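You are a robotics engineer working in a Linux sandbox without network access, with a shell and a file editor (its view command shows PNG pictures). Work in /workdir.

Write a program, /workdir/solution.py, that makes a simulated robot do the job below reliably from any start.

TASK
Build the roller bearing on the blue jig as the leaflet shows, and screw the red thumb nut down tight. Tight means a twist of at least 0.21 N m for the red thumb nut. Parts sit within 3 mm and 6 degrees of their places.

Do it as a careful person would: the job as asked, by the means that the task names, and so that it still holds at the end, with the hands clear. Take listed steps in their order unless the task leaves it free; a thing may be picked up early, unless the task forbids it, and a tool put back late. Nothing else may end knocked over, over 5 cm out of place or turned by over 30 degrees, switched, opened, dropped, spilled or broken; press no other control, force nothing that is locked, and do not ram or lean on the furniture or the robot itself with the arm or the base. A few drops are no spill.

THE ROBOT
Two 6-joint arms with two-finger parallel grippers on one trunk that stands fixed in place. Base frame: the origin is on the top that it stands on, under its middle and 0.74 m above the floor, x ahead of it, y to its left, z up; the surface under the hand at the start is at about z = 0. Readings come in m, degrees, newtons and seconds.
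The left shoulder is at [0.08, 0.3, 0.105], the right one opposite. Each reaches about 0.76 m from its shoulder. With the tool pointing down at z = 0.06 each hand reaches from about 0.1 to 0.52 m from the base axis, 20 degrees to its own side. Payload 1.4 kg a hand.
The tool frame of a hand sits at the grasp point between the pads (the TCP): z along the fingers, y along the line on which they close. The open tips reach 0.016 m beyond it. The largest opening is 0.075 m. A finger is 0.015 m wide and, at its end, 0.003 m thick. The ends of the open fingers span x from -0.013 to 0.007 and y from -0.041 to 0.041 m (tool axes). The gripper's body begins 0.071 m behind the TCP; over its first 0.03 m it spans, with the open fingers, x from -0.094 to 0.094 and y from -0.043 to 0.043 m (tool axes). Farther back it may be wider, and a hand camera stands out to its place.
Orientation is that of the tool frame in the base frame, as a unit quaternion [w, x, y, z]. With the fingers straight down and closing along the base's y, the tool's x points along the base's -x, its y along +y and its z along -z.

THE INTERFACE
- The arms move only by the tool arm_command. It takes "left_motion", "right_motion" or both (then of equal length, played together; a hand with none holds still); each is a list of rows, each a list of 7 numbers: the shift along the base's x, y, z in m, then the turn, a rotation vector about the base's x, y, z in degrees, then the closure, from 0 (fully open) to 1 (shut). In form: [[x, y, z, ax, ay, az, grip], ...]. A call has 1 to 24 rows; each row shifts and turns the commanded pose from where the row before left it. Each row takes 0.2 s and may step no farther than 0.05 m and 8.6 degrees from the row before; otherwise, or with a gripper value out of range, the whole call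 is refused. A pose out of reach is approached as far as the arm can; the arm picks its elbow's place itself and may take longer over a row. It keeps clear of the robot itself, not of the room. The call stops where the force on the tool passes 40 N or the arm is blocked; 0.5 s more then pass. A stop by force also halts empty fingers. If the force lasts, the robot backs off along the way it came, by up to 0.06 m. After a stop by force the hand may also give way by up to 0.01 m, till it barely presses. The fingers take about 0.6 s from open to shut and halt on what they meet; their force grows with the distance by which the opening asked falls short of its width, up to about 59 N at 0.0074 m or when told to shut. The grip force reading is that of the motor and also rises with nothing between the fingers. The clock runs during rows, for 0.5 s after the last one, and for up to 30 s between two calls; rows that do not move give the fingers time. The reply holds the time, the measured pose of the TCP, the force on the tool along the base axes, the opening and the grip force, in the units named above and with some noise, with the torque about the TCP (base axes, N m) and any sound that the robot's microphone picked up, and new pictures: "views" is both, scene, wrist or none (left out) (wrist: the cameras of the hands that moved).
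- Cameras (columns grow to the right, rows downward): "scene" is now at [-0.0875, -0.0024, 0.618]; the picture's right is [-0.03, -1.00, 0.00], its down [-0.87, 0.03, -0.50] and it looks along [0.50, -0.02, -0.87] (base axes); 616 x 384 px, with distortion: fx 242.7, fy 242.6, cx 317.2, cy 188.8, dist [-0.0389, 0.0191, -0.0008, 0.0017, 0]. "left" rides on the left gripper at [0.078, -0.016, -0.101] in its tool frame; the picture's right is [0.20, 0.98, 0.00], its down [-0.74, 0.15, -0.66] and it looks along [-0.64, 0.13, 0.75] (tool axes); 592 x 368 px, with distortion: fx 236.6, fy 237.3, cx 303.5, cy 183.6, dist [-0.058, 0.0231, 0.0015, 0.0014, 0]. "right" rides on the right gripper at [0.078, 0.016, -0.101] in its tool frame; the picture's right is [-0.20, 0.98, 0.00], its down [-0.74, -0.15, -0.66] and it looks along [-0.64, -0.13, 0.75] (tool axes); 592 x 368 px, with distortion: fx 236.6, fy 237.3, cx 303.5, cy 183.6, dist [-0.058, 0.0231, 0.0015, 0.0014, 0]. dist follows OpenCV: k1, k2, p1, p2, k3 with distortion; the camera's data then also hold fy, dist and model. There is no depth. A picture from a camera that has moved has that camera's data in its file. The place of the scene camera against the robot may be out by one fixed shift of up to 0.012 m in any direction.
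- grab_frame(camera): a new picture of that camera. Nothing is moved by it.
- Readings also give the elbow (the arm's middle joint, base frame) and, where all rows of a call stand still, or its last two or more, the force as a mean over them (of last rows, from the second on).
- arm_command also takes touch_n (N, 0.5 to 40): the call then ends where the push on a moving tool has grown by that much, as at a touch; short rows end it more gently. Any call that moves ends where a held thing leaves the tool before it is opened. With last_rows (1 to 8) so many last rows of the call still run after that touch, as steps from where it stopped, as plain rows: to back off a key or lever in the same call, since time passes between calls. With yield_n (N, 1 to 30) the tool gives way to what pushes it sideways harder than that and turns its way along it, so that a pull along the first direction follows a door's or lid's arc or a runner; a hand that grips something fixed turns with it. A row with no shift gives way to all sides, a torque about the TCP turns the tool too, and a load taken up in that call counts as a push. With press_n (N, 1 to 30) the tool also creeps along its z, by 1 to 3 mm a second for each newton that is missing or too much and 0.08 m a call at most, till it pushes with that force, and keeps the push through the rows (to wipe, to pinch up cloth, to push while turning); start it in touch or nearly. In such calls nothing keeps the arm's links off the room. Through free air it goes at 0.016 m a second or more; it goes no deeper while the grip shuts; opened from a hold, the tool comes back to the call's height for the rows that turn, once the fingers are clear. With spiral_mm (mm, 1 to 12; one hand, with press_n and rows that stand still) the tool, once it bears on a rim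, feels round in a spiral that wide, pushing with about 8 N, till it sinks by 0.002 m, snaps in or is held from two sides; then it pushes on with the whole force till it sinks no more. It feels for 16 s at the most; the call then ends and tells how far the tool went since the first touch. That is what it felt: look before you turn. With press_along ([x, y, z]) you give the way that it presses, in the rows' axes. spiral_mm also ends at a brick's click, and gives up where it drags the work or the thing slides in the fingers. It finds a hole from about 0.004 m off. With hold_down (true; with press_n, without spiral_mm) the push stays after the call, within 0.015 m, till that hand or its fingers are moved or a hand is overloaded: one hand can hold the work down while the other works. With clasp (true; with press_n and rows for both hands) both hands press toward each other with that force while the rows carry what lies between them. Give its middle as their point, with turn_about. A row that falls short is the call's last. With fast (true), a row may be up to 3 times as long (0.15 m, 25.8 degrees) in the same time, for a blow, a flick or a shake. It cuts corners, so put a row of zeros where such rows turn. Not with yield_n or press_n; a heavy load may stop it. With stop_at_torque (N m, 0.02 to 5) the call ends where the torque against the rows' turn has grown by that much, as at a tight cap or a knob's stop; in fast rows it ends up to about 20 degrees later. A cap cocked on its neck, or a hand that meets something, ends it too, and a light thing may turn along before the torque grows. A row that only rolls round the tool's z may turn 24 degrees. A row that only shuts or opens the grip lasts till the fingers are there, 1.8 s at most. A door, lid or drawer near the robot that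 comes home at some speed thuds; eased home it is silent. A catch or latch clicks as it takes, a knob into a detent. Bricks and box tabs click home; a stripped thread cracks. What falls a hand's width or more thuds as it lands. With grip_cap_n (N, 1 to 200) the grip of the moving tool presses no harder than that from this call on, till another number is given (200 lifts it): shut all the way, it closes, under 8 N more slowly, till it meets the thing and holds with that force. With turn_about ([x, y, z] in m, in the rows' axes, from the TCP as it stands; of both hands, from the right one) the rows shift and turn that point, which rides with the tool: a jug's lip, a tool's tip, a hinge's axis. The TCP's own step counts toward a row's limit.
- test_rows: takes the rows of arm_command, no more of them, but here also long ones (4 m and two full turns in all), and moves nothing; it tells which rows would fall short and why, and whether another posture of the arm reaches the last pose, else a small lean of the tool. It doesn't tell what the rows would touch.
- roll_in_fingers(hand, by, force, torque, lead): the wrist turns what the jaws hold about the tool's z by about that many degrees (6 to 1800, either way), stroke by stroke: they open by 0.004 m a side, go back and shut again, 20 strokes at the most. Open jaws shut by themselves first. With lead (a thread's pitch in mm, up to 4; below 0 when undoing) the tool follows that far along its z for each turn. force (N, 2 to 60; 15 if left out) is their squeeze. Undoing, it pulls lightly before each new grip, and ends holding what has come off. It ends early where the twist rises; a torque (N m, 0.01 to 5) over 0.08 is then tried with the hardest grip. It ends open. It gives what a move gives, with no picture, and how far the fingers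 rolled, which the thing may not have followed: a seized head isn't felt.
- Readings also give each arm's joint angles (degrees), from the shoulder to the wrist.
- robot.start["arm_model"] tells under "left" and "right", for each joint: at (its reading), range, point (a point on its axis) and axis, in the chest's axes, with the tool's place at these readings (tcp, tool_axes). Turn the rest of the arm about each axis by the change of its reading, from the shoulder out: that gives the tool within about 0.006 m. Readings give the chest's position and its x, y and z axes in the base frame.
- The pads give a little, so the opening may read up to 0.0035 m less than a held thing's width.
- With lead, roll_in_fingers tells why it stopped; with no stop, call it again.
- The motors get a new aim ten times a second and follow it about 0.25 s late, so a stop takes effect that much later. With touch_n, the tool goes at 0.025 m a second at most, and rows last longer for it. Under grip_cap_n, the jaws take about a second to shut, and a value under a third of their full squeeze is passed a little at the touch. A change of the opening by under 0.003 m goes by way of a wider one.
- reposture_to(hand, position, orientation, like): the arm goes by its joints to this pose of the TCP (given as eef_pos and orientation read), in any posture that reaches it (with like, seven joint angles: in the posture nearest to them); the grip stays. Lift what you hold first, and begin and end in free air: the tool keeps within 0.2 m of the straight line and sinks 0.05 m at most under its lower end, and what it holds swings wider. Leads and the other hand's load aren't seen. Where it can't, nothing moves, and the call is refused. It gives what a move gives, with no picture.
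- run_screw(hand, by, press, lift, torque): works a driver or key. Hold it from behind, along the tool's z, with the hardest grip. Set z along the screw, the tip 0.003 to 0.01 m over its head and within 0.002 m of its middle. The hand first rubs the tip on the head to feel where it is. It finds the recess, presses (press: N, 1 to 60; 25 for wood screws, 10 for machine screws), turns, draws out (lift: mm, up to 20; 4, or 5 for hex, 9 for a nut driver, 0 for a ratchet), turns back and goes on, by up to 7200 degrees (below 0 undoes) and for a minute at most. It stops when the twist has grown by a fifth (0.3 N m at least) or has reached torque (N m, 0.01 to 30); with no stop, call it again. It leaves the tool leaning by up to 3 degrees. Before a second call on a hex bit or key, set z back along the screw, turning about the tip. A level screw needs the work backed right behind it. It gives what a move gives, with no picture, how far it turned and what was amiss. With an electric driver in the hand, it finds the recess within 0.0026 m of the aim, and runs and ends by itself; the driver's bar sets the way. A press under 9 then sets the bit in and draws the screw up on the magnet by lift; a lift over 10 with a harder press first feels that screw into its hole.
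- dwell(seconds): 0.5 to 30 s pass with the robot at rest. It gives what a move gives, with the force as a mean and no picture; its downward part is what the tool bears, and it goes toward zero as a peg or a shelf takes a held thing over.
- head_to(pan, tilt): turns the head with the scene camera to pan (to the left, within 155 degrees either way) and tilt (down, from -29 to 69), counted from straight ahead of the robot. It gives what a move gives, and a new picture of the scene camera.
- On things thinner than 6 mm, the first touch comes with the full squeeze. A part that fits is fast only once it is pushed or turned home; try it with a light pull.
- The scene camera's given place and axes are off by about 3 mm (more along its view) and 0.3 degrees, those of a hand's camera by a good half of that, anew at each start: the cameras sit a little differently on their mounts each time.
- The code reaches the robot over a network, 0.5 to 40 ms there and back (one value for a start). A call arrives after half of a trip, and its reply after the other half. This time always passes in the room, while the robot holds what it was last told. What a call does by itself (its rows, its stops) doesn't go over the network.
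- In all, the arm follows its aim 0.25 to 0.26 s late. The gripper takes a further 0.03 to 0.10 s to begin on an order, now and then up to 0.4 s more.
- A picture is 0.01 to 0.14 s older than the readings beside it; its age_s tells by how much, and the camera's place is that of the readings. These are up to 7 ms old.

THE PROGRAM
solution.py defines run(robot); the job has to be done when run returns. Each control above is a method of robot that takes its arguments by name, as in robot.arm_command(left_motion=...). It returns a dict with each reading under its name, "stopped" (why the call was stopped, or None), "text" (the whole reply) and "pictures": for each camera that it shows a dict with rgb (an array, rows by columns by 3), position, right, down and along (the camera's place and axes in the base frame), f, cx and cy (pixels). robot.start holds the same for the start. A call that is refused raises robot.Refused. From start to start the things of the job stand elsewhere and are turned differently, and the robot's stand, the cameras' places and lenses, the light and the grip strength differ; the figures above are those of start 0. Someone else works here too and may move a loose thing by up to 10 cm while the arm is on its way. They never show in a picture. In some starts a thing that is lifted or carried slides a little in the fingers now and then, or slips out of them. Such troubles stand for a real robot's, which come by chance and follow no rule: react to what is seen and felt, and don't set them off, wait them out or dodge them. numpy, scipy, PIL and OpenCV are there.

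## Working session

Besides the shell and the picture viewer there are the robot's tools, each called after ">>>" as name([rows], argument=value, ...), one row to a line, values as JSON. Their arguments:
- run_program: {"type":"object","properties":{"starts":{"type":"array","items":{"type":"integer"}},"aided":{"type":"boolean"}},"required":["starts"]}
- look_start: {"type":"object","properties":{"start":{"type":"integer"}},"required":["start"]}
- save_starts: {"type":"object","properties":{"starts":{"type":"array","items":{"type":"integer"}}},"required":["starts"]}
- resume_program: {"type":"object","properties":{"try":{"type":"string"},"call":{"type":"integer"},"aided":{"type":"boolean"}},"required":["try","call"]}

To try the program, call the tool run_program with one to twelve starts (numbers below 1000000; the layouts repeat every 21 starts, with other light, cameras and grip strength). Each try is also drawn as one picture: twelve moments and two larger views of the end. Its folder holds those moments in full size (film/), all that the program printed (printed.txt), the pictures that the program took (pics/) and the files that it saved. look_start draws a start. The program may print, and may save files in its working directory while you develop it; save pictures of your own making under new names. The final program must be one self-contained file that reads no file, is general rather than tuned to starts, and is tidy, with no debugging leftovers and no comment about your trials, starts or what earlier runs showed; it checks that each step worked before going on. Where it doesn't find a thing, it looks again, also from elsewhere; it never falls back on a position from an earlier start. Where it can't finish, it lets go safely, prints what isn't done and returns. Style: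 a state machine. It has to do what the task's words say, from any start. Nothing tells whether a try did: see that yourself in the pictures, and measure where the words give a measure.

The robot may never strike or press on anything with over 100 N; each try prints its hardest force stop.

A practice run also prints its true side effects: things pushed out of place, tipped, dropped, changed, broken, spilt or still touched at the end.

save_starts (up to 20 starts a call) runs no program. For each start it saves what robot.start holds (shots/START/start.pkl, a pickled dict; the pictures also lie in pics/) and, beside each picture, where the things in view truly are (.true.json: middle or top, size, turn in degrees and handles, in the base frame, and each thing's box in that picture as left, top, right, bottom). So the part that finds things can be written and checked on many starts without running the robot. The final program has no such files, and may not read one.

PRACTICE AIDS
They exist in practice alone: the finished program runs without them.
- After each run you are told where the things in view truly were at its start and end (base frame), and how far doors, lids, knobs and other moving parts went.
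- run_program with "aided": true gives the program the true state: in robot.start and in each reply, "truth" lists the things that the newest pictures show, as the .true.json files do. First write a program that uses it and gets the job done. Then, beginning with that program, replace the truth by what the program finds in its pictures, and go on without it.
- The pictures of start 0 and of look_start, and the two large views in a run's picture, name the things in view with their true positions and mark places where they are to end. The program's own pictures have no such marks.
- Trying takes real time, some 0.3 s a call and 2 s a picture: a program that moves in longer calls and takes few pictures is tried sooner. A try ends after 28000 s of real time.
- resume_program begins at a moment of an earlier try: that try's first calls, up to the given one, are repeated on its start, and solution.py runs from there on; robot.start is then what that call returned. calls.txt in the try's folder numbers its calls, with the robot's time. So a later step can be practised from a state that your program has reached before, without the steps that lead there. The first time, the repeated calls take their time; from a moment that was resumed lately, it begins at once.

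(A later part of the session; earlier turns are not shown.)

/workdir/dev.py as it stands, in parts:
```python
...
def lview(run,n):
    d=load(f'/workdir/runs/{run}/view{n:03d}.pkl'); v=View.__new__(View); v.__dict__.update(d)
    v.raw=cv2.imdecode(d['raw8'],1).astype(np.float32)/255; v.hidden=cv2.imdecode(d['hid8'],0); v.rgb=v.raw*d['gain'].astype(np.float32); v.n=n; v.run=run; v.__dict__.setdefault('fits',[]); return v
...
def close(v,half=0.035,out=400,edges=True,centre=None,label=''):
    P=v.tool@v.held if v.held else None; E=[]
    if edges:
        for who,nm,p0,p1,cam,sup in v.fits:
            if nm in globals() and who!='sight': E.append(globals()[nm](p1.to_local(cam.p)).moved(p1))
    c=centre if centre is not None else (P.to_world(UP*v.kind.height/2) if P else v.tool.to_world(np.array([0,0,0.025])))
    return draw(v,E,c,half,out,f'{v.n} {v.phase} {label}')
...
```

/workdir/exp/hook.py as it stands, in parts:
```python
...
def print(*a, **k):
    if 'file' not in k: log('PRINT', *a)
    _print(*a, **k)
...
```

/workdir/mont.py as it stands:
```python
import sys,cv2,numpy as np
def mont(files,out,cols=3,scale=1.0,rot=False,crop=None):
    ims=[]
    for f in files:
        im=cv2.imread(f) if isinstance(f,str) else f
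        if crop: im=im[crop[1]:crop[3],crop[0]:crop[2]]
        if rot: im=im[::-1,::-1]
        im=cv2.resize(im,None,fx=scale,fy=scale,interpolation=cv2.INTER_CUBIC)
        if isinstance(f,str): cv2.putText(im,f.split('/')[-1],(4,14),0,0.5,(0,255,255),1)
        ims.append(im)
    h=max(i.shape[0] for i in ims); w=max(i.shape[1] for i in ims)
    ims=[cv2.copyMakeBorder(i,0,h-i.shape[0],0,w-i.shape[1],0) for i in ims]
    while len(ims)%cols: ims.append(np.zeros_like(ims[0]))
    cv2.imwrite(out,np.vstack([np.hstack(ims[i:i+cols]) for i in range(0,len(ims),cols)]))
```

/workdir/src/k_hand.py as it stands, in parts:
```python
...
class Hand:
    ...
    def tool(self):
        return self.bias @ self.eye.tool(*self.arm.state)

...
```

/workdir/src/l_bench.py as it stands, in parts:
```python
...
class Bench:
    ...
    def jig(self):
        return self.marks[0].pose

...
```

```bash
cd /workdir && cat src/d_shapes.py src/i_calib.py; cat exp/hook.py
```

```text
# --------------------------------------------------------------------------
# What the things look like.  Each frame has its origin in the middle of the
# thing's foot; a tube is (bore, radius, foot, top).
# --------------------------------------------------------------------------

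STEEL = np.array([1.0, -0.9, 0.5])
DARK = np.array([-0.3, -0.4, -0.3])
BLACK = np.array([0.5, -1.4, 0.5])
BLUE = np.array([-0.1, -0.9, 1.0])
BRASS = np.array([0.8, 0.1, -0.9])
ORANGE = np.array([0.9, -0.3, -0.6])
RED = np.array([0.6, -0.6, 0.0])
BRIGHT = np.array([0.5, -0.2, 0.6])
ANY = np.zeros(3)
PAPER = np.array([0.8, -0.5, 0.3])

PLATE_HALF, PLATE_TOP = 70 * MM, 12 * MM
POST = (0.0, 21.9 * MM, PLATE_TOP, 56.5 * MM)
STUD = (0.0, 4 * MM, POST[3], 81 * MM)
TRAY_HALF, TRAY_PITCH, TRAY_HOLE = np.array([64.4, 85.6]) * MM, 42 * MM, 7.7 * MM
LEAFLET_HALF, LEAFLET_SLANT, LEAFLET_LEAN, LEAFLET_DEPTH = 0.217, 0.31, 30 * DEG, 0.19
POCKETS = 12
POCKET_STEP = 2 * np.pi / POCKETS
PITCH_RADIUS, POCKET_RADIUS = 36.75 * MM, 8.4 * MM
CAGE_BASE = (33.2 * MM, 41.5 * MM, 0.0, 5 * MM)
CAGE_TOP = 26 * MM


def unhidden(edges, eye, tubes):
    for tube in tubes:
        edges = edges[~behind(edges.points, eye, tube, -0.5 * MM)]
    return edges


def near_half(radius, z, cue, count, eye, far=False, bore=False, span=0.85):
    """The arc of a circle that is turned toward the eye, or the rest of it."""
    half = np.arccos(min(radius / max(np.hypot(eye[0], eye[1]), 1e-6), 1.0))
    half = (np.pi - half if far else half) * span
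    return circle_edge(radius, z, cue, count, bore, np.arctan2(eye[1], eye[0]) + far * np.pi - half, 2 * half)


def flanks(radius, foot, top, cue, count, eye):
    """The two lines along which a cylinder's side turns away from the eye."""
    half = np.arccos(min(radius / max(np.hypot(eye[0], eye[1]), 1e-6), 1.0))
    a, b = (heading(np.arctan2(eye[1], eye[0]) + s * half) for s in (-1, 1))
    return (line_edge(a * radius + UP * foot, a * radius + UP * top, a, cue, count)
            + line_edge(b * radius + UP * foot, b * radius + UP * top, b, cue, count))


def slab_shape(half, cue, eye):
    edges = []
    for k in range(4):
        out, side = heading(k * np.pi / 2), heading((k + 1) * np.pi / 2) * (half[1 - k % 2] - 5 * MM)
        near = eye @ out > half[k % 2]
        middle = out * (half[k % 2] - 0.4 * MM) + UP * 0.9 * MM if near else out * half[k % 2] + UP * (PLATE_TOP - 0.5 * MM)
        edges.append(line_edge(middle - side, middle + side, out, cue, 30))
    return joined(edges)


def plate_shape(eye):
    return unhidden(slab_shape([PLATE_HALF] * 2, BLUE, eye), eye, [(0.0, POST[1] + 3 * MM, 0.0, POST[3] + 3 * MM)])


def jig_shape(eye):
    post = (near_half(POST[1] - 0.4 * MM, POST[3] - 1.6 * MM, DARK, 24, eye, far=True)
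            + flanks(POST[1], POST[2] + 8 * MM, POST[3] - 3 * MM, DARK, 8, eye))
    return plate_shape(eye) + post[~behind(post.points, eye, STUD, 1.5 * MM)]


def tray_shape(eye):
    hole = circle_edge(TRAY_HOLE, PLATE_TOP, np.array([0.7, 0.3, 0.0]), 12, bore=True)
    holes = [hole.moved(Pose(np.array([i, j, 0]) * TRAY_PITCH)) for i in (-1, 0, 1) for j in (-1.5, -0.5, 0.5, 1.5)]
    return joined(holes + [slab_shape(TRAY_HALF, ORANGE, eye)])


def leaflet_corners():
    rise = np.array([np.sin(LEAFLET_LEAN), 0, np.cos(LEAFLET_LEAN)]) * LEAFLET_SLANT
    left, right = np.array([0, LEAFLET_HALF, 0]), np.array([0, -LEAFLET_HALF, 0])
    return np.array([left, right, right + rise, left + rise, left + [LEAFLET_DEPTH, 0, 0], right + [LEAFLET_DEPTH, 0, 0]])


def leaflet_shape(eye):
    left, right, top_right, top_left = leaflet_corners()[:4]
    return (line_edge(left, right, (-1, 0, 0), PAPER, 40)
            + line_edge(right, (right + top_right) / 2, (0, -1, 0), PAPER, 12)
            + line_edge(left, (left + top_left) / 2, (0, 1, 0), PAPER, 12))


def finger_shape(opening):
    edges = []
    for s in (1, -1):
        def at(x, y, z):
            return np.array([x * MM, s * (opening / 2 + y * MM), z * MM])
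        edges += [line_edge(at(-8.8, 0, 12), at(-24.5, 0, -8), (0, -s, 0), DARK, 14),
                  line_edge(at(6.33, 3.36, 10), at(6.33, 6.55, -8), (0, s, 0), DARK, 14),
                  line_edge(at(5.58, 0.8, 16), at(5.58, 1.8, 16), UP, DARK, 3)]
    return joined(edges)


FINGER_SECTIONS = np.array([(16.5, -3, 6, 2.5), (11, -10, 6.5, 3.3), (-12, -28, 7, 7), (-52, -52, 9, 24), (-71, -62, 9, 24)]) * MM


def finger_blocks(opening):
    """The corners of the convex pieces of both fingers, in the tool's frame."""
    return [np.array([(x, s * (opening / 2 + y), z) for z, x0, x1, thick in FINGER_SECTIONS[k:k + 2]
                      for x in (x0, x1) for y in (0, thick)])
            for s in (1, -1) for k in range(len(FINGER_SECTIONS) - 1)]


def block(x, y, z):
    return np.array([(a, b, c) for a in x for b in y for c in z], float)


HAND_BODY = block((-0.094, 0.012), (-0.066, 0.066), (-0.13, -0.066))


def in_cage(points):
    r = np.hypot(points[..., 0], points[..., 1])
    turn = wrap(np.arctan2(points[..., 1], points[..., 0]), POCKET_STEP)
    in_pocket = r * r + PITCH_RADIUS ** 2 - 2 * r * PITCH_RADIUS * np.cos(turn) < POCKET_RADIUS ** 2
    return (r > CAGE_BASE[0]) & (r < CAGE_BASE[1]) & ((points[..., 2] <= CAGE_BASE[3]) | ~in_pocket)


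def prong_corner(radius, sign):
    """A corner of the prong that stands on the x axis."""
    pocket = np.arccos((radius ** 2 + PITCH_RADIUS ** 2 - POCKET_RADIUS ** 2) / (2 * radius * PITCH_RADIUS))
    return radius * heading(sign * (POCKET_STEP / 2 - pocket))


def cage_shape(eye):
    """The cage's outline against what lies behind it; a pocket lies on its x axis."""
    bore, radius, _, floor = CAGE_BASE
    top = UP * CAGE_TOP
    edges = [near_half(radius, 0.0, BRASS, 40, eye), near_half(radius, floor, BRASS, 40, eye, far=True),
             near_half(bore, floor, BRASS, 40, eye, bore=True)]
    for k in range(POCKETS):
        frame = Pose(R=rot_z((k + 0.5) * POCKET_STEP))
        corners = frame.to_world(np.array([prong_corner(r, s) for r in (bore, radius) for s in (-1, 1)]))
        aside = unit(np.cross(UP, corners.mean(0) - eye))
        for s in (-1, 1):
            corner = corners[np.argmax(corners @ aside * s)]
            edges.append(line_edge(corner + UP * (floor + 2 * MM), corner + top, aside * s, BRASS, 7))
        edges.append(line_edge(corners[0] + top, corners[1] + top, -frame.R[:, 0], BRASS, 2))
        edges.append(line_edge(corners[2] + top, corners[3] + top, frame.R[:, 0], BRASS, 4))
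    edges = joined(edges)
    beside = edges.points + 1.5 * MM * edges.out
    levels = (np.linspace(0, CAGE_TOP, 19)[:, None] - beside[:, 2]) / (eye[2] - beside[:, 2])
    return edges[~in_cage(beside + levels[..., None] * (eye - beside)).any(0)]


def filled_cage_shape(pockets, eye):
    """The cage on the jig, by its foot, the tops of its prongs and those of the rollers in these pockets."""
    places = [Pose(heading(k * POCKET_STEP) * PITCH_RADIUS, rot_z(k * POCKET_STEP)) for k in range(POCKETS)]
    top = joined([circle_edge(7.8 * MM, CAGE_TOP, BRASS, 4, True, s * np.pi / 2 - 0.45, 0.9) for s in (1, -1)])
    edges = joined([near_half(CAGE_BASE[1], 0.0, BRASS, 40, eye)] + [top.moved(place) for place in places]
                   + [circle_edge(CAGE_BASE[1], CAGE_TOP, BRASS, 3, False, (k + 0.5) * POCKET_STEP - 0.08, 0.16) for k in range(POCKETS)])
    rollers = [places[k].shifted(places[k].R[:, 0] * 0.25 * MM + UP * CAGE_BASE[3]) for k in pockets]
    for roller in rollers:
        edges = edges[~behind(roller.to_local(edges.points), roller.to_local(eye), (0.0, 7.5 * MM, 0.0, 25 * MM), 0.3 * MM)]
    return joined([edges] + [roller_shape(eye)[::2].moved(roller) for roller in rollers])


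def inner_ring_shape(eye):
    flange = unhidden(near_half(32.2 * MM, 4.7 * MM, STEEL, 20, eye, span=0.7), eye, [(0, 29.3 * MM, 0, 31 * MM)])
    return flange + circle_edge(28.5 * MM, 30.7 * MM, STEEL, 48) + circle_edge(22.6 * MM, 30.3 * MM, STEEL, 40, bore=True)


def angle_ring_shape(eye):
    return near_half(32.2 * MM, 4.5 * MM, STEEL, 40, eye, span=1.3) + circle_edge(22.5 * MM, 13.5 * MM, STEEL, 40, bore=True)


def outer_ring_shape(eye):
    return circle_edge(49.5 * MM, 35.5 * MM, STEEL, 72) + circle_edge(44.4 * MM, 35 * MM, STEEL, 72, bore=True)


def roller_shape(eye):
    return circle_edge(7.27 * MM, 24.4 * MM, STEEL, 24)


def held_roller_shape(eye):
    """In the fingers a roller mirrors them and the jig, so only its silhouette is of use."""
    return (near_half(7.55 * MM, 24.25 * MM, ANY, 16, eye, far=True, span=0.8) + flanks(7.55 * MM, 2 * MM, 20 * MM, ANY, 10, eye)
            + near_half(7.55 * MM, 0.75 * MM, ANY, 20, eye, span=0.95))


def fallen_roller_shape(eye):
    """A roller that lies along the x axis; its end faces and its underside mirror the bench."""
    radius, half = 7.5 * MM, 12 * MM
    lying = Pose(UP * radius, rot_y(np.pi / 2))
    eye = lying.to_local(eye)
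    top = np.pi + wrap(np.arctan2(eye[1], eye[0]) - np.pi) / 2
    arc = circle_edge(radius, 0.0, BRIGHT, 8, start=top - 0.9, span=1.8)
    ends = [Outline(arc.points + UP * s * half, arc.along, UP * s, BRIGHT) for s in (-1, 1)]
    return joined(ends + [flanks(radius - 0.5 * MM, -half + MM, half - MM, BRIGHT, 10, eye)]).moved(lying)


def disc_shape(eye):
    return near_half(27 * MM, 9 * MM, BLACK, 40, eye, far=True, span=1) + near_half(27 * MM, 2 * MM, BLACK, 24, eye)


def close_disc_shape(eye):
    """Over the jig anything may lie behind the disc."""
    return disc_shape(eye).cued(ANY)


def nut_shape(eye):
    return (near_half(14.9 * MM, 15.9 * MM, STEEL, 30, eye, far=True, span=1) + near_half(14.9 * MM, 2.3 * MM, RED, 16, eye)
            + circle_edge(4.2 * MM, 15.9 * MM, -DARK, 14, bore=True))


def close_nut_shape(eye):
    """Over the jig only its colour sets the nut off."""
    return nut_shape(eye).cued(RED)


# --------------------------------------------------------------------------
# Where the hands and cameras truly are
# --------------------------------------------------------------------------


def frame_twists(frame, point):
    """How a frame's shifts along and turns about its axes (columns) shift a point that rides on it, and turn it."""
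    return np.block([[frame.R, np.cross(frame.R.T, point - frame.p).T], [np.zeros((3, 3)), frame.R]])


class Eye:
    """The errors of an arm and its camera, as numbers that Calibration fits.

    They are: each joint's zero, its play and its sag under torque, the shift and
    turn of the camera on the hand, and the shift and tilt of the arm's foot.
    The arm is set up so that, wrong zeros or not, its tool is about where it is
    read in the posture of the start; the foot's shift counts from there.
    """

    DOUBT = np.r_[np.array([1, 1, 1, 3, 3, 3]) * DEG, [0.05 * DEG] * 6, np.array([0, 0.1, 0.2, 0.5, 0.5, 0.5]) * DEG,
                  [0.3 * MM] * 3, [0.25 * DEG] * 3, [4 * MM] * 3, [0.7 * DEG] * 2]
    SCATTER = np.full(6, 0.05 * DEG)

    def __init__(self, hand, q, mount):
        self.hand, self.first_zeros, self.first_mount = hand, np.zeros(6), mount
        self.set_up = joint_twists(hand, q, forward(hand, q).p) * np.repeat([1, 0], 3)[:, None]
        self.x = np.zeros(len(self.DOUBT))

    @property
    def zeros(self):
        return self.first_zeros + self.x[:6]

    @property
    def mount(self):
        return Pose(self.x[18:21], rot_vec(self.x[21:24])) @ self.first_mount

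    @property
    def foot(self):
        base = Pose(arm_base(self.hand))
        return base.nudged(np.r_[self.x[24:], 0.0] - self.set_up @ self.zeros) @ base.inv()

    def joint_errors(self, q, side, load):
        return self.zeros - (PLAY + self.x[6:12]) * side + self.x[12:18] * weight_torques(self.hand, q, load)

    def tool(self, q, side=0, load=NO_LOAD):
        return self.foot @ forward(self.hand, q + self.joint_errors(q, side, load))

    def posture(self, tool, side=0, load=NO_LOAD):
        """The motors' angles that put the tool truly at a pose; None if it is too far."""
        q = inverse(self.hand, self.foot.inv() @ tool)
        return None if q is None else q - self.joint_errors(q, side, load)

    def camera(self, state):
        return self.tool(*state) @ self.mount

    def slopes(self, state, point):
        """The twists about a point, riding with the camera, of the errors and of the scatter."""
        q, side, load = state
        tool = self.tool(*state)
        joints = joint_twists(self.hand, q + self.joint_errors(*state), point)
        return (np.hstack([joints - self.set_up, -joints * side, joints * weight_torques(self.hand, q, load),
                           frame_twists(tool, point), frame_twists(Pose(arm_base(self.hand)), point)[:, :5]]), joints * self.SCATTER)


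class HeadEye:
    """The shift and turn of the head camera from where it is said to be."""

    DOUBT = np.array([7 * MM] * 3 + [0.3 * DEG] * 3)

    def __init__(self):
        self.x = np.zeros(6)

    def camera(self, told):
        return told.nudged(self.x)

    def slopes(self, told, point):
        twists = frame_twists(Pose(told.p), point)
        return twists, twists * np.repeat([1 * MM, 0.1 * DEG], 3)


class Mark:
    """A plate on the bench that the cameras are checked against."""

    DOUBT = np.array([0.05, 0.05, 0.2])
    TWISTS = np.eye(6)[:, [0, 1, 5]]

    def __init__(self, pose, shape):
        self.first, self.shape, self.x = pose, shape, np.zeros(3)

    @property
    def pose(self):
        return self.first.nudged(self.TWISTS @ self.x)


class Calibration:
    """Fits the eyes' errors and the marks' places to all sightings of the marks."""

    def __init__(self, unknowns):
        ends = np.cumsum([len(item.x) for item in unknowns])
        self.spans = [(item, slice(end - len(item.x), end)) for item, end in zip(unknowns, ends)]
        self.scale = np.concatenate([item.DOUBT for item in unknowns]) + 1e-9
        self.sightings, self.terms = [], []

    def term(self, eye, state, mark, seen, doubt):
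        """What a sighting adds to the normal equations, around the present values."""
        camera, span = eye.camera(state), dict(self.spans)
        miss = (camera @ seen).twist_to(mark.pose)
        slope = np.zeros((6, len(self.scale)))
        slope[:, span[eye]], scatter = eye.slopes(state, camera.to_world(seen.p))
        slope[:, span[mark]] = -Mark.TWISTS
        turn = np.kron(np.eye(2), camera.R)
        weight = np.linalg.inv(turn @ doubt @ turn.T + scatter @ scatter.T)
        settled = len(self.terms) == len(self.sightings) or sum(s[0] is eye for s in self.sightings) > 8
        weight /= np.sqrt(1 + settled * miss @ weight @ miss / 25)
        wanted = miss + slope @ np.concatenate([item.x for item, _ in self.spans])
        slope *= self.scale
        return np.c_[slope.T @ weight @ slope, slope.T @ weight @ wanted]

    def add(self, eye, state, mark, view, fit):
        """Take in a sighting; returns the likeliest pose of the camera at that moment."""
        turn = np.kron(np.eye(2), view.pose.R)
        doubt = np.linalg.inv(turn.T @ fit.information @ turn + np.eye(6))
        self.sightings.append((eye, state, mark, view.pose.inv() @ fit.pose, doubt))
        self.terms.append(self.term(*self.sightings[-1]))
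        self.solve()
        camera = eye.camera(state)
        seen = camera @ view.pose.inv() @ fit.pose
        scatter = eye.slopes(state, seen.p)[1]
        scatter = 4 * scatter @ scatter.T
        miss = scatter @ np.linalg.solve(scatter + turn @ doubt @ turn.T, seen.twist_to(mark.pose))
        return Pose(seen.p).nudged(miss) @ Pose(-seen.p) @ camera

    def solve(self):
        total = np.sum(self.terms, axis=0)
        x = np.linalg.solve(total[:, :-1] + np.eye(len(total)), total[:, -1]) * self.scale
        for item, span in self.spans:
            item.x = x[span]

    def refine(self, rounds=2):
        for _ in range(rounds if self.sightings else 0):
            self.terms = [self.term(*sighting) for sighting in self.sightings]
            self.solve()


# ======================= development hook (not part of the final program) =======================
import io, os, pickle, sys, time, traceback
np.set_printoptions(precision=2, suppress=True, linewidth=200)
_G = globals()
_LOG = open('trace.txt', 'w')
_S = {'calls': 0, 'robot': None, 'job': None, 'views': 0, 'reply': None, 'fits': [], 'state': ''}
def log(*a):
    r = _S['reply']; print(f"[{_S['calls']:3d} {r['time_s'] if r else 0:6.1f}]", *a, file=_LOG, flush=True)
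class _Pk(pickle.Pickler):
    def persistent_id(self, o):
        if o is _S['robot']: return 'robot'
        if isinstance(o, (type, type(log), Kind)):
            for k, v in _G.items():
                if v is o and getattr(o, '__module__', __name__) == __name__: return k
        if isinstance(o, dict) and 'pictures' in o and o is not _S['reply']: return ('small', {k: v for k, v in o.items() if k not in ('pictures', 'truth', 'text')})
class _Up(pickle.Unpickler):
    def persistent_load(self, k): return _S['robot'] if k == 'robot' else k[1] if isinstance(k, tuple) else _G[k]
class _Robot:
    def __init__(self, r): self._r = r; self.start = r.start; self.Refused = r.Refused
    def __getattr__(self, name):
        f = getattr(self._r, name)
        def call(*a, **k):
            t = time.time(); r = f(*a, **k); _S['calls'] += 1
            if 'time_s' in r: _S['reply'] = r
            h = k.get('hand') or ('left' if 'left_motion' in k else 'right' if 'right_motion' in k else None)
            if h and h + '_eef_pos' in r:
                log('   ', name, h, len(k.get(h + '_motion', [])), 'p', np.array(r[h + '_eef_pos']) * 1e3, 'w %.1f' % (r[h + '_gripper_width'] * 1e3), 'F', r[h + '_ft_force'], 'T', r[h + '_ft_torque'][2],
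                    *(['STOP', r['stopped']] if r.get('stopped') else []), *[(x, r[x]) for x in r if 'sound' in x or 'heard' in x], '%.1fs' % (time.time() - t))
            else: log('   ', name, k)
            return r
        return call
def _wrap(cls, name, after=None, before=None):
    f = getattr(cls, name) if cls else _G[name]
    def g(*a, **k):
        b = before(*a, **k) if before else None
        r = f(*a, **k)
        if after: after(r, b, *a, **k)
        return r
    g.__name__ = name
    setattr(cls, name, g) if cls else _G.__setitem__(name, g)
def _fit(r, b, view, shape, pose, *a, **k):
    who = sys._getframe(2).f_code.co_name
    if who == 'check_mount' and _S['calls']: return
    if who in ('fit_part', 'find_slab', 'find_leaflet') and not (who == 'fit_part' and sys._getframe(3).f_code.co_name == 'refresh' and _S['job'].move and flat_distance(pose.p, _S['job'].move.part.pose.p) < 0.005): return
    d = pose.twist_to(r.pose); nm = getattr(shape, '__name__', 'filled_cage')
    if r.count or who != 'sight': log('      fit', who, nm, 'sup %.2f n %d' % (r.support, r.count), 'd', d[:3] * 1e3, d[3:] / DEG)
    view.__dict__.setdefault('fits', []).append((who, nm, pose, r.pose, view.pose, r.support))
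def _flush():
    for n, view, extra in _S['fits']:
        with open(f'view{n:03d}.pkl', 'wb') as f:
            d = {k: v for k, v in view.__dict__.items() if k not in ('raw', 'rgb', 'hidden')}
            d['raw8'] = cv2.imencode('.png', (view.raw * 255).round().astype(np.uint8))[1]; d['hid8'] = cv2.imencode('.png', view.hidden)[1]
            d['gain'] = view.rgb.sum((0, 1)) / view.raw.sum((0, 1)); d.update(extra); _Pk(f).dump(d)
    _S['fits'] = []
def _look(view, b, job, *a, **k):
    h = job.hand; n = _S['calls']; _flush()
    _S['fits'].append((n, view, dict(hand=h.name, state=h.arm.state, tool=h.tool, held=h.held, kind=h.part and h.part.kind, jig=job.bench.jig, opening=h.arm.opening, phase=_S['state'],
                                     built=[(p.kind, p.pose) for p in job.bench.built], truth=_S['reply'].get('truth'))))
    m = h.eye.tool(*h.arm.state).twist_to(h.tool); log('      look bias', m[:3] * 1e3, m[3:] / DEG)
def _swung(r, b, hand, point, goal):
    log('      swung', r[[1, 3, 4]] / DEG, 'part-goal', (point - goal) * 1e3, *(['tilt', hand.part_pose.R[:2, 2] / DEG] if hand.part else []), 'q', hand.arm.q / DEG)
def _follow(r, b, arm, legs, *a, **k):
    with open('follow.pkl', 'ab') as f: pickle.dump((_S['state'], arm.name, r, arm.q, arm.load, arm.learnt, k.get('settle', a[1] if len(a) > 1 else 1), legs[-1][1], arm.lead(*r)), f)
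    log('      miss', (arm.links - legs[-1][0]) / DEG, 'mm', (forward(arm.name, arm.links).p - forward(arm.name, legs[-1][0]).p) * 1e3)
def _trim(r, b, arm, links, tol): log('      trim miss', ((arm.links - links) / DEG)[[1, 3, 4]])
def _move(m, b, *a):
    log('   move', m and (m.hand.name, m.part.kind.name, m.part.pose.p * 1e3, 'pitch %.0f' % (np.arcsin(m.grip.R[0, 2]) / DEG), 'cost %.2f' % m.cost, 'q', m.pick.above / DEG, 'direct', m.direct), 'cpu %.1f' % (time.process_time() - b))
def _hold(r, b, hand, view, standing=False):
    held = hand.held; log('      held', r, held.p * 1e3, held.R[:, 2] / DEG, 'vs plan', (held @ _S['job'].move.grip).p * 1e3)
_wrap(None, 'fit_outline', _fit); _wrap(Job, 'look', _look); _wrap(Hand, 'swung', _swung); _wrap(Arm, 'follow', _follow); _wrap(Arm, 'trim', _trim)
_wrap(Planner, 'next_move', _move, lambda *a: time.process_time()); _wrap(Hand, 'measure_held', _hold)
def _state(name):
    f = getattr(Job, name)
    def g(self):
        _flush(); _S['state'] = name; b = self.bench
        log('==', name, len(b.built) if b else '', *([[(p.kind.name[:3], *(p.pose.p[:2] * 1e3).round().astype(int).tolist()) for p in b.loose]] if b and _S.get('last') == 'survey' else []))
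        if name == 'choose' and b.built: log('   built', [(p.kind.name[:3], p.pose.p[:2] * 1e3, round(p.pose.yaw / DEG, 1)) for p in b.built[:2]], 'jig', b.jig.p * 1e3, round(b.jig.yaw / DEG, 1))
        _S['last'] = name
        if name in SAVE:
            with open(f"job{_S['calls']:03d}.pkl", 'wb') as fh: _Pk(fh).dump((self, name, _S['calls']))
        if STOP and STOP(self, name) or not RESUME and _S['reply']['time_s'] > 1350: log('hook stop'); return None
        return f(self)
    g.__name__ = name; setattr(Job, name, g)
_src = open(__file__).read() if '__file__' in _G else ''
for _n in STATES: _state(_n)
_print = print
def print(*a, **k):
    if 'file' not in k: log('PRINT', *a)
    _print(*a, **k)
def run(robot):
    _S['robot'] = robot = _Robot(robot); _S['reply'] = robot.start
    try:
        if RESUME:
            job, name, _S['calls'] = _Up(open(RESUME, 'rb')).load()
            if 'PATCH' in _G: PATCH(job)
            name = RESUME_STATE or name
        else: job, name = Job(robot), 'begin'
        _S['job'] = job; job.run(getattr(job, name))
    except Exception:
        log(traceback.format_exc()); _print(traceback.format_exc()[-900:])
    _flush(); log('end'); _print('calls', _S['calls'], 'built', len(_S['job'].bench.built))
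```

```bash
cd /workdir && cat dev.py && awk -F'[][]' '$2+0>=268 && $2+0<=310' runs/035_start116/trace.txt | cut -c1-220
```

```text
from scipy.optimize import least_squares
import glob,pickle,json,sys,time
exec(''.join(open(f).read() for f in sorted(glob.glob('/workdir/src/*.py'))))
np.set_printoptions(precision=4,suppress=True,linewidth=200)
from mont import mont
def start(i): return pickle.load(open(f'/workdir/shots/{i}/start.pkl','rb'))
def truth(i,cams=('scene','left','right')):
    out={}
    for c in cams:
        for t in json.load(open(f'/workdir/shots/{i}/pics/000_{c}.true.json'))['things']: out[(t['name'],tuple(t['centre']))]=t
    return list(out.values())
def bgr(v): return np.clip(v.rgb[...,::-1]*255,0,255).astype(np.uint8)
def tool_read(r,h):
    q=r[h+'_orientation']; return Pose(r[h+'_eef_pos'],Rotation.from_quat([*q[1:],q[0]]).as_matrix())
def draw(v,edges,centre,half,out=450,label='',flip=True,gain=1.0):
    uv=v.project(np.array(centre)[None])[0]; s=out/(2*half*v.focal[0]/v.pose.to_local(np.array(centre))[2]); f=-s if flip else s
    M=np.array([[f,0,out/2-f*uv[0]],[0,f,out/2-f*uv[1]]]); b=np.clip(bgr(v)*gain,0,255).astype(np.uint8); im=cv2.warpAffine(b,M,(out,out),flags=cv2.INTER_CUBIC)
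    cols=[(0,0,255),(255,0,255),(0,255,255),(255,128,0)]
    for k,e in enumerate(edges):
        if e is None: continue
        pts=e.points if hasattr(e,'points') else e
        if len(pts)==0: continue
        for p in v.project(pts)@M[:,:2].T+M[:,2]: cv2.circle(im,tuple(int(t) for t in (p*8).round()),8,cols[k%4],-1,cv2.LINE_AA,3)
    cv2.putText(im,label,(4,16),0,0.5,(0,255,255),1); return im
class _Up(pickle.Unpickler):
    def persistent_load(self,k): return None if k=='robot' else k[1] if isinstance(k,tuple) else globals()[k]
def load(f): return _Up(open(f,'rb')).load()
def lview(run,n):
    d=load(f'/workdir/runs/{run}/view{n:03d}.pkl'); v=View.__new__(View); v.__dict__.update(d)
    v.raw=cv2.imdecode(d['raw8'],1).astype(np.float32)/255; v.hidden=cv2.imdecode(d['hid8'],0); v.rgb=v.raw*d['gain'].astype(np.float32); v.n=n; v.run=run; v.__dict__.setdefault('fits',[]); return v
def views(run): return sorted(int(f[-7:-4]) for f in glob.glob(f'/workdir/runs/{run}/view*.pkl'))
def overlay(v,scale=1.0,label=''):
    im=cv2.resize(bgr(v),None,fx=scale,fy=scale,interpolation=cv2.INTER_CUBIC)
    for who,nm,p0,p1,cam,sup in v.fits:
        if nm not in globals(): continue
        e=globals()[nm](p1.to_local(cam.p)).moved(p1)
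        for p in (v.project(e.points,cam)+0.5)*scale-0.5:
            if abs(p).max()<1e4: cv2.circle(im,tuple(int(t) for t in (p*8).round()),7,(0,0,255) if sup>0.7 else (255,0,255),-1,cv2.LINE_AA,3)
    im=im[::-1,::-1].copy(); cv2.putText(im,f'{v.n} {v.phase} {label}',(4,16),0,0.5,(0,255,255),1); return im
def plot(series,w=600,h=260,label='',lim=None):
    im=np.full((h,w,3),255,np.uint8); X=np.concatenate([s[0] for s in series]); Y=np.concatenate([s[1] for s in series])
    x0,x1,y0,y1=X.min(),X.max(),*(lim or (Y.min(),Y.max()))
    for k,(x,y) in enumerate(series):
        p=np.c_[10+(np.array(x)-x0)/(x1-x0+1e-9)*(w-20),h-10-(np.array(y)-y0)/(y1-y0+1e-9)*(h-30)].astype(np.int32); c=[(0,0,255),(255,0,0),(0,150,0),(0,150,200),(150,0,150)][k%5]
        cv2.polylines(im,[p],False,c,1,cv2.LINE_AA)
        for t in p: cv2.circle(im,tuple(int(u) for u in t),2,c,-1)
    cv2.putText(im,f'{label} x {x0:.2f}..{x1:.2f} y {y0:.2f}..{y1:.2f}',(4,14),0,0.45,(0,0,0),1); cv2.rectangle(im,(0,0),(w-1,h-1),(0,0,0)); return im
def close(v,half=0.035,out=400,edges=True,centre=None,label=''):
    P=v.tool@v.held if v.held else None; E=[]
    if edges:
        for who,nm,p0,p1,cam,sup in v.fits:
            if nm in globals() and who!='sight': E.append(globals()[nm](p1.to_local(cam.p)).moved(p1))
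    c=centre if centre is not None else (P.to_world(UP*v.kind.height/2) if P else v.tool.to_world(np.array([0,0,0.025])))
    return draw(v,E,c,half,out,f'{v.n} {v.phase} {label}')
def follows(run):
    f=open(f'/workdir/runs/{run}/follow.pkl','rb'); out=[]
    while True:
        try: out.append(pickle.load(f))
        except EOFError: return out
[268  756.1]     arm_command left 10 p [356.9  60.6 113.3] w 19.2 F [0.7, -0.1, 0.5] T 0.0 4.2s
[268  756.1]       miss [-0.05 -0.91  0.91 -0.34 -0.04 -0.  ] mm [-1.76  0.81  2.27]
[268  756.1] == inspect 13
[268  756.1]       fit sight tray_shape sup 0.98 n 211 d [-0.3  -1.02 -0.14] [-0.07 -0.05 -0.11]
[268  756.1]       fit sight jig_shape sup 0.96 n 97 d [-0.47 -0.72 -0.22] [ 0.11  0.15 -0.12]
[268  756.1]       look bias [0.35 0.68 0.27] [ 0.02 -0.03  0.08]
[268  756.1]       fit watch_built filled_cage sup 0.86 n 91 d [-0.09 -0.    0.07] [ 0.   -0.    0.02]
[268  756.1]       fit seated roller_shape sup 1.00 n 24 d [-0.01 -0.16  0.02] [-0. -0. -0.]
[268  756.1] == choose 14
[268  756.1]    built [('inn', array([-0.47, -0.49]), 0.0), ('cag', array([ 1.23, -0.5 ]), 0.5)] jig [321.81  69.59   0.  ] 0.0
[268  756.1]    move ('left', 'outer ring', array([343.09, 429.66,   0.  ]), 'pitch 0', 'cost 0.00', 'q', array([14.66, 21.82, -2.76, 75.37,  0.37,  1.4 ]), 'direct', True) cpu 1.0
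[268  756.1] == approach 14
[269  760.5]     arm_command left 12 p [357.1 382.   90.2] w 26.4 F [2.4, 0.7, 0.9] T 0.01 4.7s
[269  760.5]       miss [ 0.25  0.2  -0.21 -0.1   0.04 -0.25] mm [ 0.93  1.55 -0.44]
[269  760.5]       look bias [ 0.  0. -0.] [ 0. -0. -0.]
[269  760.5] == grasp 14
[270  763.3]     arm_command left 8 p [357.1 377.1  34.2] w 26.4 F [0.9, 0.1, 0.5] T 0.02 2.3s
[270  763.3]       miss [-0.02  0.22 -0.04 -0.25  0.04  0.11] mm [ 0.91  0.35 -1.27]
[270  763.3]       swung [-0.26  0.32  0.36] part-goal [ 1.27 -0.82 -1.63] q [14.19 24.36  6.72 63.45  0.29  1.41]
[271  764.4]     arm_command left 3 p [355.2 377.2  35.1] w 26.4 F [0.4, 0.2, -0.9] T 0.02 1.1s
[272  765.5]     arm_command left 3 p [355.3 377.4  35.1] w 26.4 F [0.8, 0.1, -0.7] T 0.01 1.7s
[273  766.7]     arm_command left 3 p [355.3 377.3  35.2] w 26.4 F [-0.2, 0.4, -0.3] T 0.02 1.0s
[274  767.8]     arm_command left 3 p [355.8 377.2  36.3] w 26.4 F [-0.5, 0.2, -0.5] T 0.0 1.1s
[274  767.8]       trim miss [ 0.03 -0.05 -0.38]
[275  768.8]     arm_command left 1 p [354.7 377.9  36.5] w 6.4 F [-1.2, 0.1, 0.9] T 0.0 2.3s
[275  768.8]       look bias [ 0.  0. -0.] [-0. -0. -0.]
[275  768.8]       fit measure_held outer_ring_shape sup 0.65 n 59 d [2.85 0.21 2.07] [ 0.27 -0.07 -0.06]
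[275  768.8]       fit measure_held outer_ring_shape sup 0.71 n 64 d [3.74 1.76 1.3 ] [ 0.07  0.18 -0.03]
[275  768.8]       fit measure_held outer_ring_shape sup 0.74 n 66 d [ 2.91 -0.87  0.16] [ 0.11  0.01 -0.02]
[275  768.8]       fit measure_held outer_ring_shape sup 0.80 n 72 d [ 3.01 -0.32  5.63] [ 0.26 -0.04 -0.02]
[275  768.8]       fit measure_held outer_ring_shape sup 0.74 n 67 d [ 2.99 -0.14  8.37] [ 0.31  0.03 -0.02]
[275  768.8]       fit measure_held outer_ring_shape sup 0.11 n 10 d [3.56 3.04 3.19] [ 0.03  0.03 -0.03]
[275  768.8]       held True [-3.66 46.03 34.18] [  0.33  -0.09 -57.29] vs plan [-3.71 -1.23 -2.25]
[275  768.8] == carry 14
[276  773.4]     arm_command left 17 p [288.5  48.1 128.2] w 6.4 F [-0.7, 2.8, -5.1] T -0.01 7.6s
[276  773.4]       miss [-0.62 -0.72  1.06  0.08 -0.29  0.06] mm [-6.36  0.2   0.57]
[276  773.4]       fit sight tray_shape sup 1.00 n 255 d [ 1.89 -0.18  0.11] [-0.17 -0.06  0.13]
[276  773.4]       fit sight jig_shape sup 0.87 n 90 d [1.68 0.65 0.21] [0.23 0.5  0.23]
[276  773.4]       look bias [-1.08 -0.54  0.11] [ 0.    0.03 -0.15]
[276  773.4]       fit measure_held outer_ring_shape sup 0.75 n 67 d [ 0.48 -1.1  -0.22] [-0.3  -0.22 -0.11]
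[276  773.4]       fit measure_held outer_ring_shape sup 0.74 n 66 d [ 0.94 -1.01 -0.62] [-0.25 -0.43 -0.  ]
[276  773.4]       fit measure_held outer_ring_shape sup 0.74 n 64 d [-1.61 -2.4  -0.5 ] [-1.83  0.51 -0.02]
[276  773.4]       fit measure_held outer_ring_shape sup 0.63 n 57 d [ 2.84 -0.52  0.99] [ 0.15  0.03 -0.02]
[276  773.4]       fit measure_held outer_ring_shape sup 0.75 n 68 d [ 2.34 -0.54  4.03] [ 0.13 -1.05  0.01]
[276  773.4]       fit measure_held outer_ring_shape sup 0.77 n 70 d [3.3  0.04 5.83] [ 0.79 -1.38  0.01]
[276  773.4]       held True [-4.78 45.62 34.42] [  0.69  -0.04 -57.29] vs plan [-4.5  -1.61 -2.04]
[276  773.4]       fit watch_built filled_cage sup 0.83 n 76 d [-0.05  0.07  0.06] [-0.   -0.02 -0.43]
[277  776.4]     arm_command left 9 p [294.5  54.2  85.3] w 6.4 F [0.3, 0.0, -3.9] T -0.02 4.7s
[277  776.4]       miss [ 0.04 -0.01  0.16  0.42  0.16 -0.14] mm [-1.24  2.18 -0.07]
[277  776.4] == line_up 14
[277  776.4]       fit sight tray_shape sup 1.00 n 248 d [ 1.07 -0.02 -0.59] [-0.11 -0.04  0.11]
[277  776.4]       fit sight jig_shape sup 0.84 n 74 d [ 0.29  0.76 -0.4 ] [0.12 0.03 0.13]
[277  776.4]       look bias [-0.27 -0.46  0.36] [-0.08 -0.03 -0.09]
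[277  776.4]       fit measure_held outer_ring_shape sup 0.87 n 78 d [-0.04  0.12 -0.22] [-0.03  0.16  0.01]
[277  776.4]       fit measure_held outer_ring_shape sup 0.84 n 75 d [-0.04  0.13 -0.25] [-0.02  0.19  0.  ]
[277  776.4]       fit measure_held outer_ring_shape sup 0.78 n 68 d [-2.06 -1.5  -0.2 ] [-1.84  0.67 -0.  ]
[277  776.4]       fit measure_held outer_ring_shape sup 0.89 n 81 d [1.61 0.83 1.13] [ 0.73 -0.55 -0.  ]
[277  776.4]       fit measure_held outer_ring_shape sup 0.40 n 36 d [-0.25  1.07  1.85] [0.95 2.38 0.  ]
[277  776.4]       fit measure_held outer_ring_shape sup 0.40 n 36 d [0.58 1.69 3.4 ] [1.59 2.3  0.  ]
[277  776.4]       held True [-4.67 45.67 34.65] [  0.6    0.09 -57.29] vs plan [-4.45 -1.47 -1.93]
[277  776.4]       fit watch_built filled_cage sup 0.65 n 31 d [ 0.37 -0.1   0.02] [-0.01  0.    0.05]
[277  776.4]       swung [ 1.12 -0.52 -0.44] part-goal [0.11 1.95 7.43] tilt [-0.61  0.51] q [-46.53  29.34 -12.55  77.41   0.41  -0.1 ]
[278  778.2]     arm_command left 3 p [293.6  53.2  85.2] w 6.4 F [0.0, 0.7, -4.1] T 0.06 2.2s
[279  779.4]     arm_command left 3 p [294.1  52.5  85.3] w 6.4 F [0.4, -0.9, -4.1] T 0.03 1.5s
[280  780.5]     arm_command left 3 p [294.1  52.   85.2] w 6.4 F [0.0, -0.7, -4.6] T -0.01 1.5s
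[281  781.7]     arm_command left 3 p [293.7  51.7  85.3] w 6.4 F [0.1, -0.4, -4.5] T -0.02 1.5s
[282  782.8]     arm_command left 3 p [294.1  51.9  85.2] w 6.4 F [0.4, -0.6, -5.0] T 0.01 1.4s
[283  783.9]     arm_command left 3 p [294.2  51.6  85.2] w 6.4 F [0.8, -0.2, -3.4] T -0.01 1.4s
[284  785.0]     arm_command left 3 p [294.2  51.1  84.9] w 6.4 F [0.4, -0.7, -4.3] T 0.01 1.5s
[284  785.0]       trim miss [-1.18 -0.    0.06]
[285  785.8]     arm_command left 1 p [294.4  51.4  84.9] w 6.4 F [0.7, -0.7, -4.9] T 0.0 2.2s
[285  785.8]       fit sight tray_shape sup 1.00 n 251 d [ 0.14 -0.49 -0.38] [-0.18  0.1   0.02]
[285  785.8]       fit sight jig_shape sup 0.85 n 73 d [ 0.68  0.19 -0.24] [ 0.3   0.4  -0.08]
[285  785.8]       look bias [-0.49 -0.17  0.17] [-0.06  0.08  0.11]
[285  785.8]       fit measure_held outer_ring_shape sup 0.81 n 73 d [ 0.04  0.04 -0.1 ] [ 0.06 -0.02 -0.  ]
[285  785.8]       fit measure_held outer_ring_shape sup 0.81 n 72 d [ 0.19  0.07 -0.26] [ 0.12 -0.11  0.  ]
[285  785.8]       fit measure_held outer_ring_shape sup 0.82 n 72 d [-1.05 -0.38 -2.03] [-0.18  0.4  -0.  ]
[285  785.8]       fit measure_held outer_ring_shape sup 0.63 n 57 d [2.52 0.84 0.89] [ 0.77  0.25 -0.01]
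[285  785.8]       fit measure_held outer_ring_shape sup 0.46 n 42 d [-0.32  1.32  1.86] [ 1.51  2.37 -0.03]
[285  785.8]       fit measure_held outer_ring_shape sup 0.42 n 39 d [0.78 1.83 3.57] [ 2.07  2.   -0.03]
[285  785.8]       held True [-4.67 45.72 34.75] [  0.57   0.03 -57.29] vs plan [-4.47 -1.46 -1.78]
[285  785.8]       fit watch_built filled_cage sup 0.68 n 32 d [-1.42  0.11 -0.04] [-0.    0.   -0.49]
[285  785.8]       swung [ 1.06  0.07 -0.02] part-goal [ 0.95 -1.01  6.37] tilt [-0.43  1.22] q [-46.58  29.3  -12.5   76.89  -0.2   -0.1 ]
[285  785.8]       trim miss [-1.06 -0.07  0.02]
[285  785.8] == insert 14
[285  785.8]       swung [ 1.39 -0.   -0.02] part-goal [ 0.95 -1.01  8.37] tilt [-0.43  1.22] q [-46.58  29.3  -12.5   76.89  -0.2   -0.1 ]
[286  789.1]     arm_command left 10 p [292.4  53.6  79.2] w 6.4 F [1.7, -1.4, 1.9] T -0.04 5.7s
[286  789.1]       miss [ 0.05 -1.3  -1.05  1.8   0.15  0.1 ] mm [-0.73  1.91 12.59]
[287  791.5]     arm_command left 8 p [294.3  52.5  87.7] w 6.4 F [1.2, -1.2, -3.3] T 0.06 5.3s
[287  791.5]       miss [ 0.01 -0.24 -0.11  0.38  0.1   0.01] mm [-0.4   0.98  2.12]
[287  791.5] == line_up 14
[287  791.5]       fit sight tray_shape sup 1.00 n 253 d [-1.13 -1.69 -0.16] [-0.26  0.01 -0.21]
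[287  791.5]       fit sight jig_shape sup 0.82 n 71 d [ 0.26 -1.05 -0.4 ] [ 0.24  0.36 -0.27]
[287  791.5]       look bias [-0.04  0.72  0.31] [0.02 0.07 0.25]
[287  791.5]       fit measure_held outer_ring_shape sup 0.84 n 76 d [0.12 0.14 0.16] [ 0.28 -0.03 -0.  ]
[287  791.5]       fit measure_held outer_ring_shape sup 0.79 n 70 d [ 0.55  0.31 -0.24] [ 0.42 -0.22  0.  ]
[287  791.5]       fit measure_held outer_ring_shape sup 0.82 n 71 d [-1.61 -1.48  0.06] [-1.7   0.19 -0.02]
[287  791.5]       fit measure_held outer_ring_shape sup 0.60 n 55 d [2.28 1.   1.33] [1.25 0.42 0.  ]
[287  791.5]       fit measure_held outer_ring_shape sup 0.41 n 37 d [0.38 0.98 1.7 ] [ 1.12  2.04 -0.  ]
[287  791.5]       fit measure_held outer_ring_shape sup 0.40 n 37 d [1.01 1.63 3.41] [1.85 2.11 0.  ]
[287  791.5]       held True [-4.66 45.9  34.58] [  0.39  -0.18 -57.29] vs plan [-4.57 -1.41 -1.76]
[287  791.5]       fit watch_built filled_cage sup 0.71 n 37 d [ 0.24  0.11 -0.01] [-0.    0.01  0.39]
[287  791.5]       swung [ 1.56 -0.33 -0.57] part-goal [ 1.32  1.32 10.02] tilt [-1.05  0.44] q [-46.87  28.91 -12.58  77.23   0.52   0.36]
[288  793.4]     arm_command left 3 p [294.1  52.5  87.8] w 6.4 F [0.1, -0.1, -4.2] T 0.01 2.3s
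[289  794.5]     arm_command left 3 p [293.9  51.4  87.5] w 6.4 F [0.6, -1.4, -4.1] T 0.03 1.5s
[290  795.6]     arm_command left 3 p [294.1  51.   87.3] w 6.4 F [0.6, -1.7, -3.5] T -0.01 1.7s
[291  796.8]     arm_command left 3 p [293.6  50.3  87.5] w 6.4 F [0.1, -0.5, -4.4] T 0.02 1.6s
[292  797.9]     arm_command left 3 p [293.8  50.4  87.5] w 6.4 F [0.8, 0.0, -3.7] T 0.0 1.5s
[293  799.0]     arm_command left 3 p [293.7  50.3  87.5] w 6.4 F [-0.2, -0.2, -4.3] T -0.02 1.6s
[294  800.2]     arm_command left 3 p [293.7  50.3  87.6] w 6.4 F [0.3, 0.3, -3.4] T 0.03 1.6s
[295  801.3]     arm_command left 3 p [293.7  50.2  87.5] w 6.4 F [1.2, -0.6, -4.2] T 0.03 1.6s
[295  801.3]       trim miss [-1.56  0.1   0.05]
[296  802.0]     arm_command left 1 p [293.7  50.2  87.5] w 6.4 F [-0.3, -0.2, -4.6] T -0.02 2.2s
[296  802.0]       fit sight tray_shape sup 1.00 n 251 d [-1.12 -0.95 -0.53] [-0.18  0.09 -0.13]
[296  802.0]       fit sight jig_shape sup 0.83 n 73 d [-0.28 -0.07 -0.33] [0.45 0.5  0.04]
[296  802.0]       look bias [0.16 0.12 0.19] [-0.07 -0.    0.09]
[296  802.0]       fit measure_held outer_ring_shape sup 0.83 n 74 d [-0.02 -0.07 -0.06] [-0.18  0.14 -0.01]
[296  802.0]       fit measure_held outer_ring_shape sup 0.82 n 73 d [ 0.   -0.05 -0.09] [-0.16  0.12 -0.  ]
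[296  802.0]       fit measure_held outer_ring_shape sup 0.76 n 67 d [-1.38 -1.74 -0.09] [-2.25 -0.02 -0.01]
[296  802.0]       fit measure_held outer_ring_shape sup 0.63 n 57 d [2.16 0.72 1.16] [ 0.68  0.49 -0.01]
[296  802.0]       fit measure_held outer_ring_shape sup 0.44 n 40 d [-0.02  1.02  1.64] [ 1.08  2.29 -0.04]
[296  802.0]       fit measure_held outer_ring_shape sup 0.42 n 39 d [0.8  1.76 2.99] [ 1.97  2.34 -0.04]
[296  802.0]       held True [-4.7  45.84 34.65] [  0.42   0.04 -57.29] vs plan [-4.59 -1.34 -1.88]
[296  802.0]       fit watch_built filled_cage sup 0.60 n 31 d [0.07 0.09 0.03] [-0.01 -0.    0.21]
[296  802.0]       swung [1.57 0.11 0.25] part-goal [ 0.72 -2.13  9.21] tilt [-0.66  1.38] q [-46.84  28.92 -12.62  76.97  -0.2    0.31]
[297  803.7]     arm_command left 3 p [292.5  53.4  88.2] w 6.4 F [0.9, 0.3, -3.7] T -0.01 2.0s
[298  804.9]     arm_command left 3 p [292.9  52.9  88.2] w 6.4 F [-0.5, -0.3, -4.1] T 0.02 1.4s
[299  806.0]     arm_command left 3 p [293.4  52.   87.8] w 6.4 F [0.1, -0.4, -4.2] T -0.02 2.0s
[300  807.1]     arm_command left 3 p [293.4  52.   87.8] w 6.4 F [0.0, -0.4, -4.2] T 0.01 1.5s
[301  808.2]     arm_command left 3 p [293.6  51.8  87.8] w 6.4 F [-0.4, -0.8, -5.5] T -0.05 1.5s
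[302  809.4]     arm_command left 3 p [293.5  51.7  87.8] w 6.4 F [0.6, -0.6, -4.0] T -0.03 1.5s
[303  810.5]     arm_command left 3 p [293.6  51.7  87.9] w 6.4 F [0.4, 0.3, -4.7] T 0.01 1.5s
[304  811.6]     arm_command left 3 p [293.5  51.7  87.9] w 6.4 F [-0.6, 0.7, -5.1] T -0.01 1.6s
[304  811.6]       trim miss [-1.58  0.19 -0.04]
[304  811.6] == insert 14
[304  811.6]       swung [ 1.92 -0.24 -0.07] part-goal [ 0.62 -0.45 11.75] tilt [-0.76  0.9 ] q [-46.89  28.93 -12.67  77.31   0.2    0.29]
[305  814.4]     arm_command left 11 p [292.2  52.9  79.2] w 6.4 F [0.3, -0.7, 2.1] T 0.01 5.3s
[305  814.4]       miss [ 0.09 -1.51 -0.91  1.53 -0.09 -0.03] mm [-0.7   1.09 13.05]
[306  816.8]     arm_command left 8 p [293.9  52.3  86. ] w 6.4 F [1.1, -0.4, -3.8] T -0.01 5.0s
[306  816.8]       miss [-0.03 -0.09  0.07  0.33  0.05 -0.05] mm [-1.18  1.14  0.61]
[306  816.8] == line_up 14
[306  816.8]       fit sight tray_shape sup 1.00 n 251 d [-0.68 -1.29 -0.51] [-0.23  0.   -0.11]
[306  816.8]       fit sight jig_shape sup 0.75 n 65 d [-0.14 -0.38 -0.46] [ 0.19  0.16 -0.07]
[306  816.8]       look bias [0.39 0.56 0.25] [ 0.05 -0.05  0.1 ]
[306  816.8]       fit measure_held outer_ring_shape sup 0.80 n 71 d [0.09 0.08 0.19] [ 0.17 -0.16  0.  ]
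[306  816.8]       fit measure_held outer_ring_shape sup 0.82 n 73 d [-0.16 -0.04  0.45] [ 0.11 -0.11  0.  ]
[306  816.8]       fit measure_held outer_ring_shape sup 0.76 n 67 d [-1.72 -1.41 -0.19] [-1.57  0.32 -0.01]
[306  816.8]       fit measure_held outer_ring_shape sup 0.57 n 51 d [2.11 0.93 1.4 ] [1.22 0.41 0.  ]
[306  816.8]       fit measure_held outer_ring_shape sup 0.49 n 45 d [2.07 1.12 3.37] [ 1.13 -0.55  0.01]
[306  816.8]       fit measure_held outer_ring_shape sup 0.42 n 39 d [1.31 1.96 3.43] [2.14 1.68 0.01]
[306  816.8]       held True [-4.7  45.95 34.46] [  0.41  -0.19 -57.29] vs plan [-4.6  -1.37 -1.88]
[306  816.8]       fit watch_built filled_cage sup 0.65 n 33 d [0.55 0.16 0.02] [-0.    0.   -0.15]
[306  816.8]       swung [ 1.33 -0.43 -0.1 ] part-goal [-0.29  0.69  8.4 ] tilt [-1.    0.34] q [-46.88  29.11 -12.47  77.1    0.41   0.3 ]
[307  818.7]     arm_command left 3 p [294.6  51.7  86. ] w 6.4 F [0.0, -0.3, -4.0] T -0.01 2.3s
[308  819.8]     arm_command left 3 p [294.6  51.2  85.9] w 6.4 F [0.6, 0.4, -3.9] T 0.02 1.6s
[309  821.0]     arm_command left 3 p [294.8  51.4  85.8] w 6.4 F [1.5, -1.3, -4.2] T -0.01 1.8s
[310  822.1]     arm_command left 3 p [294.1  50.8  85.7] w 6.4 F [-0.6, 0.5, -5.1] T -0.01 1.5s
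```

```bash
cd /workdir && cat > exp/o1.py <<'E'
from dev import *
run='035_start116'
ims=[]
for n in (275,276,277,287):
    v=lview(run,n)
    ims.append(close(v,0.075,560,edges=False))
mont(ims,'v/a.png',2)
v=lview(run,277); print([ (t['name'],t['centre'],t.get('size')) for t in v.truth if 'outer' in t['name'] or 'cage' in t['name'] or 'inner' in t['name']])
print((v.tool@v.held).p, v.jig.p)
E
python3 exp/o1.py 2>&1 || PYTHONPATH=. python3 exp/o1.py
```

```text
[('ribbed inner ring', [0.32, 0.07, 0.028], [0.065, 0.065, 0.031]), ('brass cage', [0.321, 0.07, 0.025], [0.083, 0.083, 0.027]), ('wide outer ring', [0.323, 0.072, 0.066], [0.1, 0.1, 0.036])]
[0.3232 0.0709 0.0497] [0.3215 0.0696 0.    ]
```

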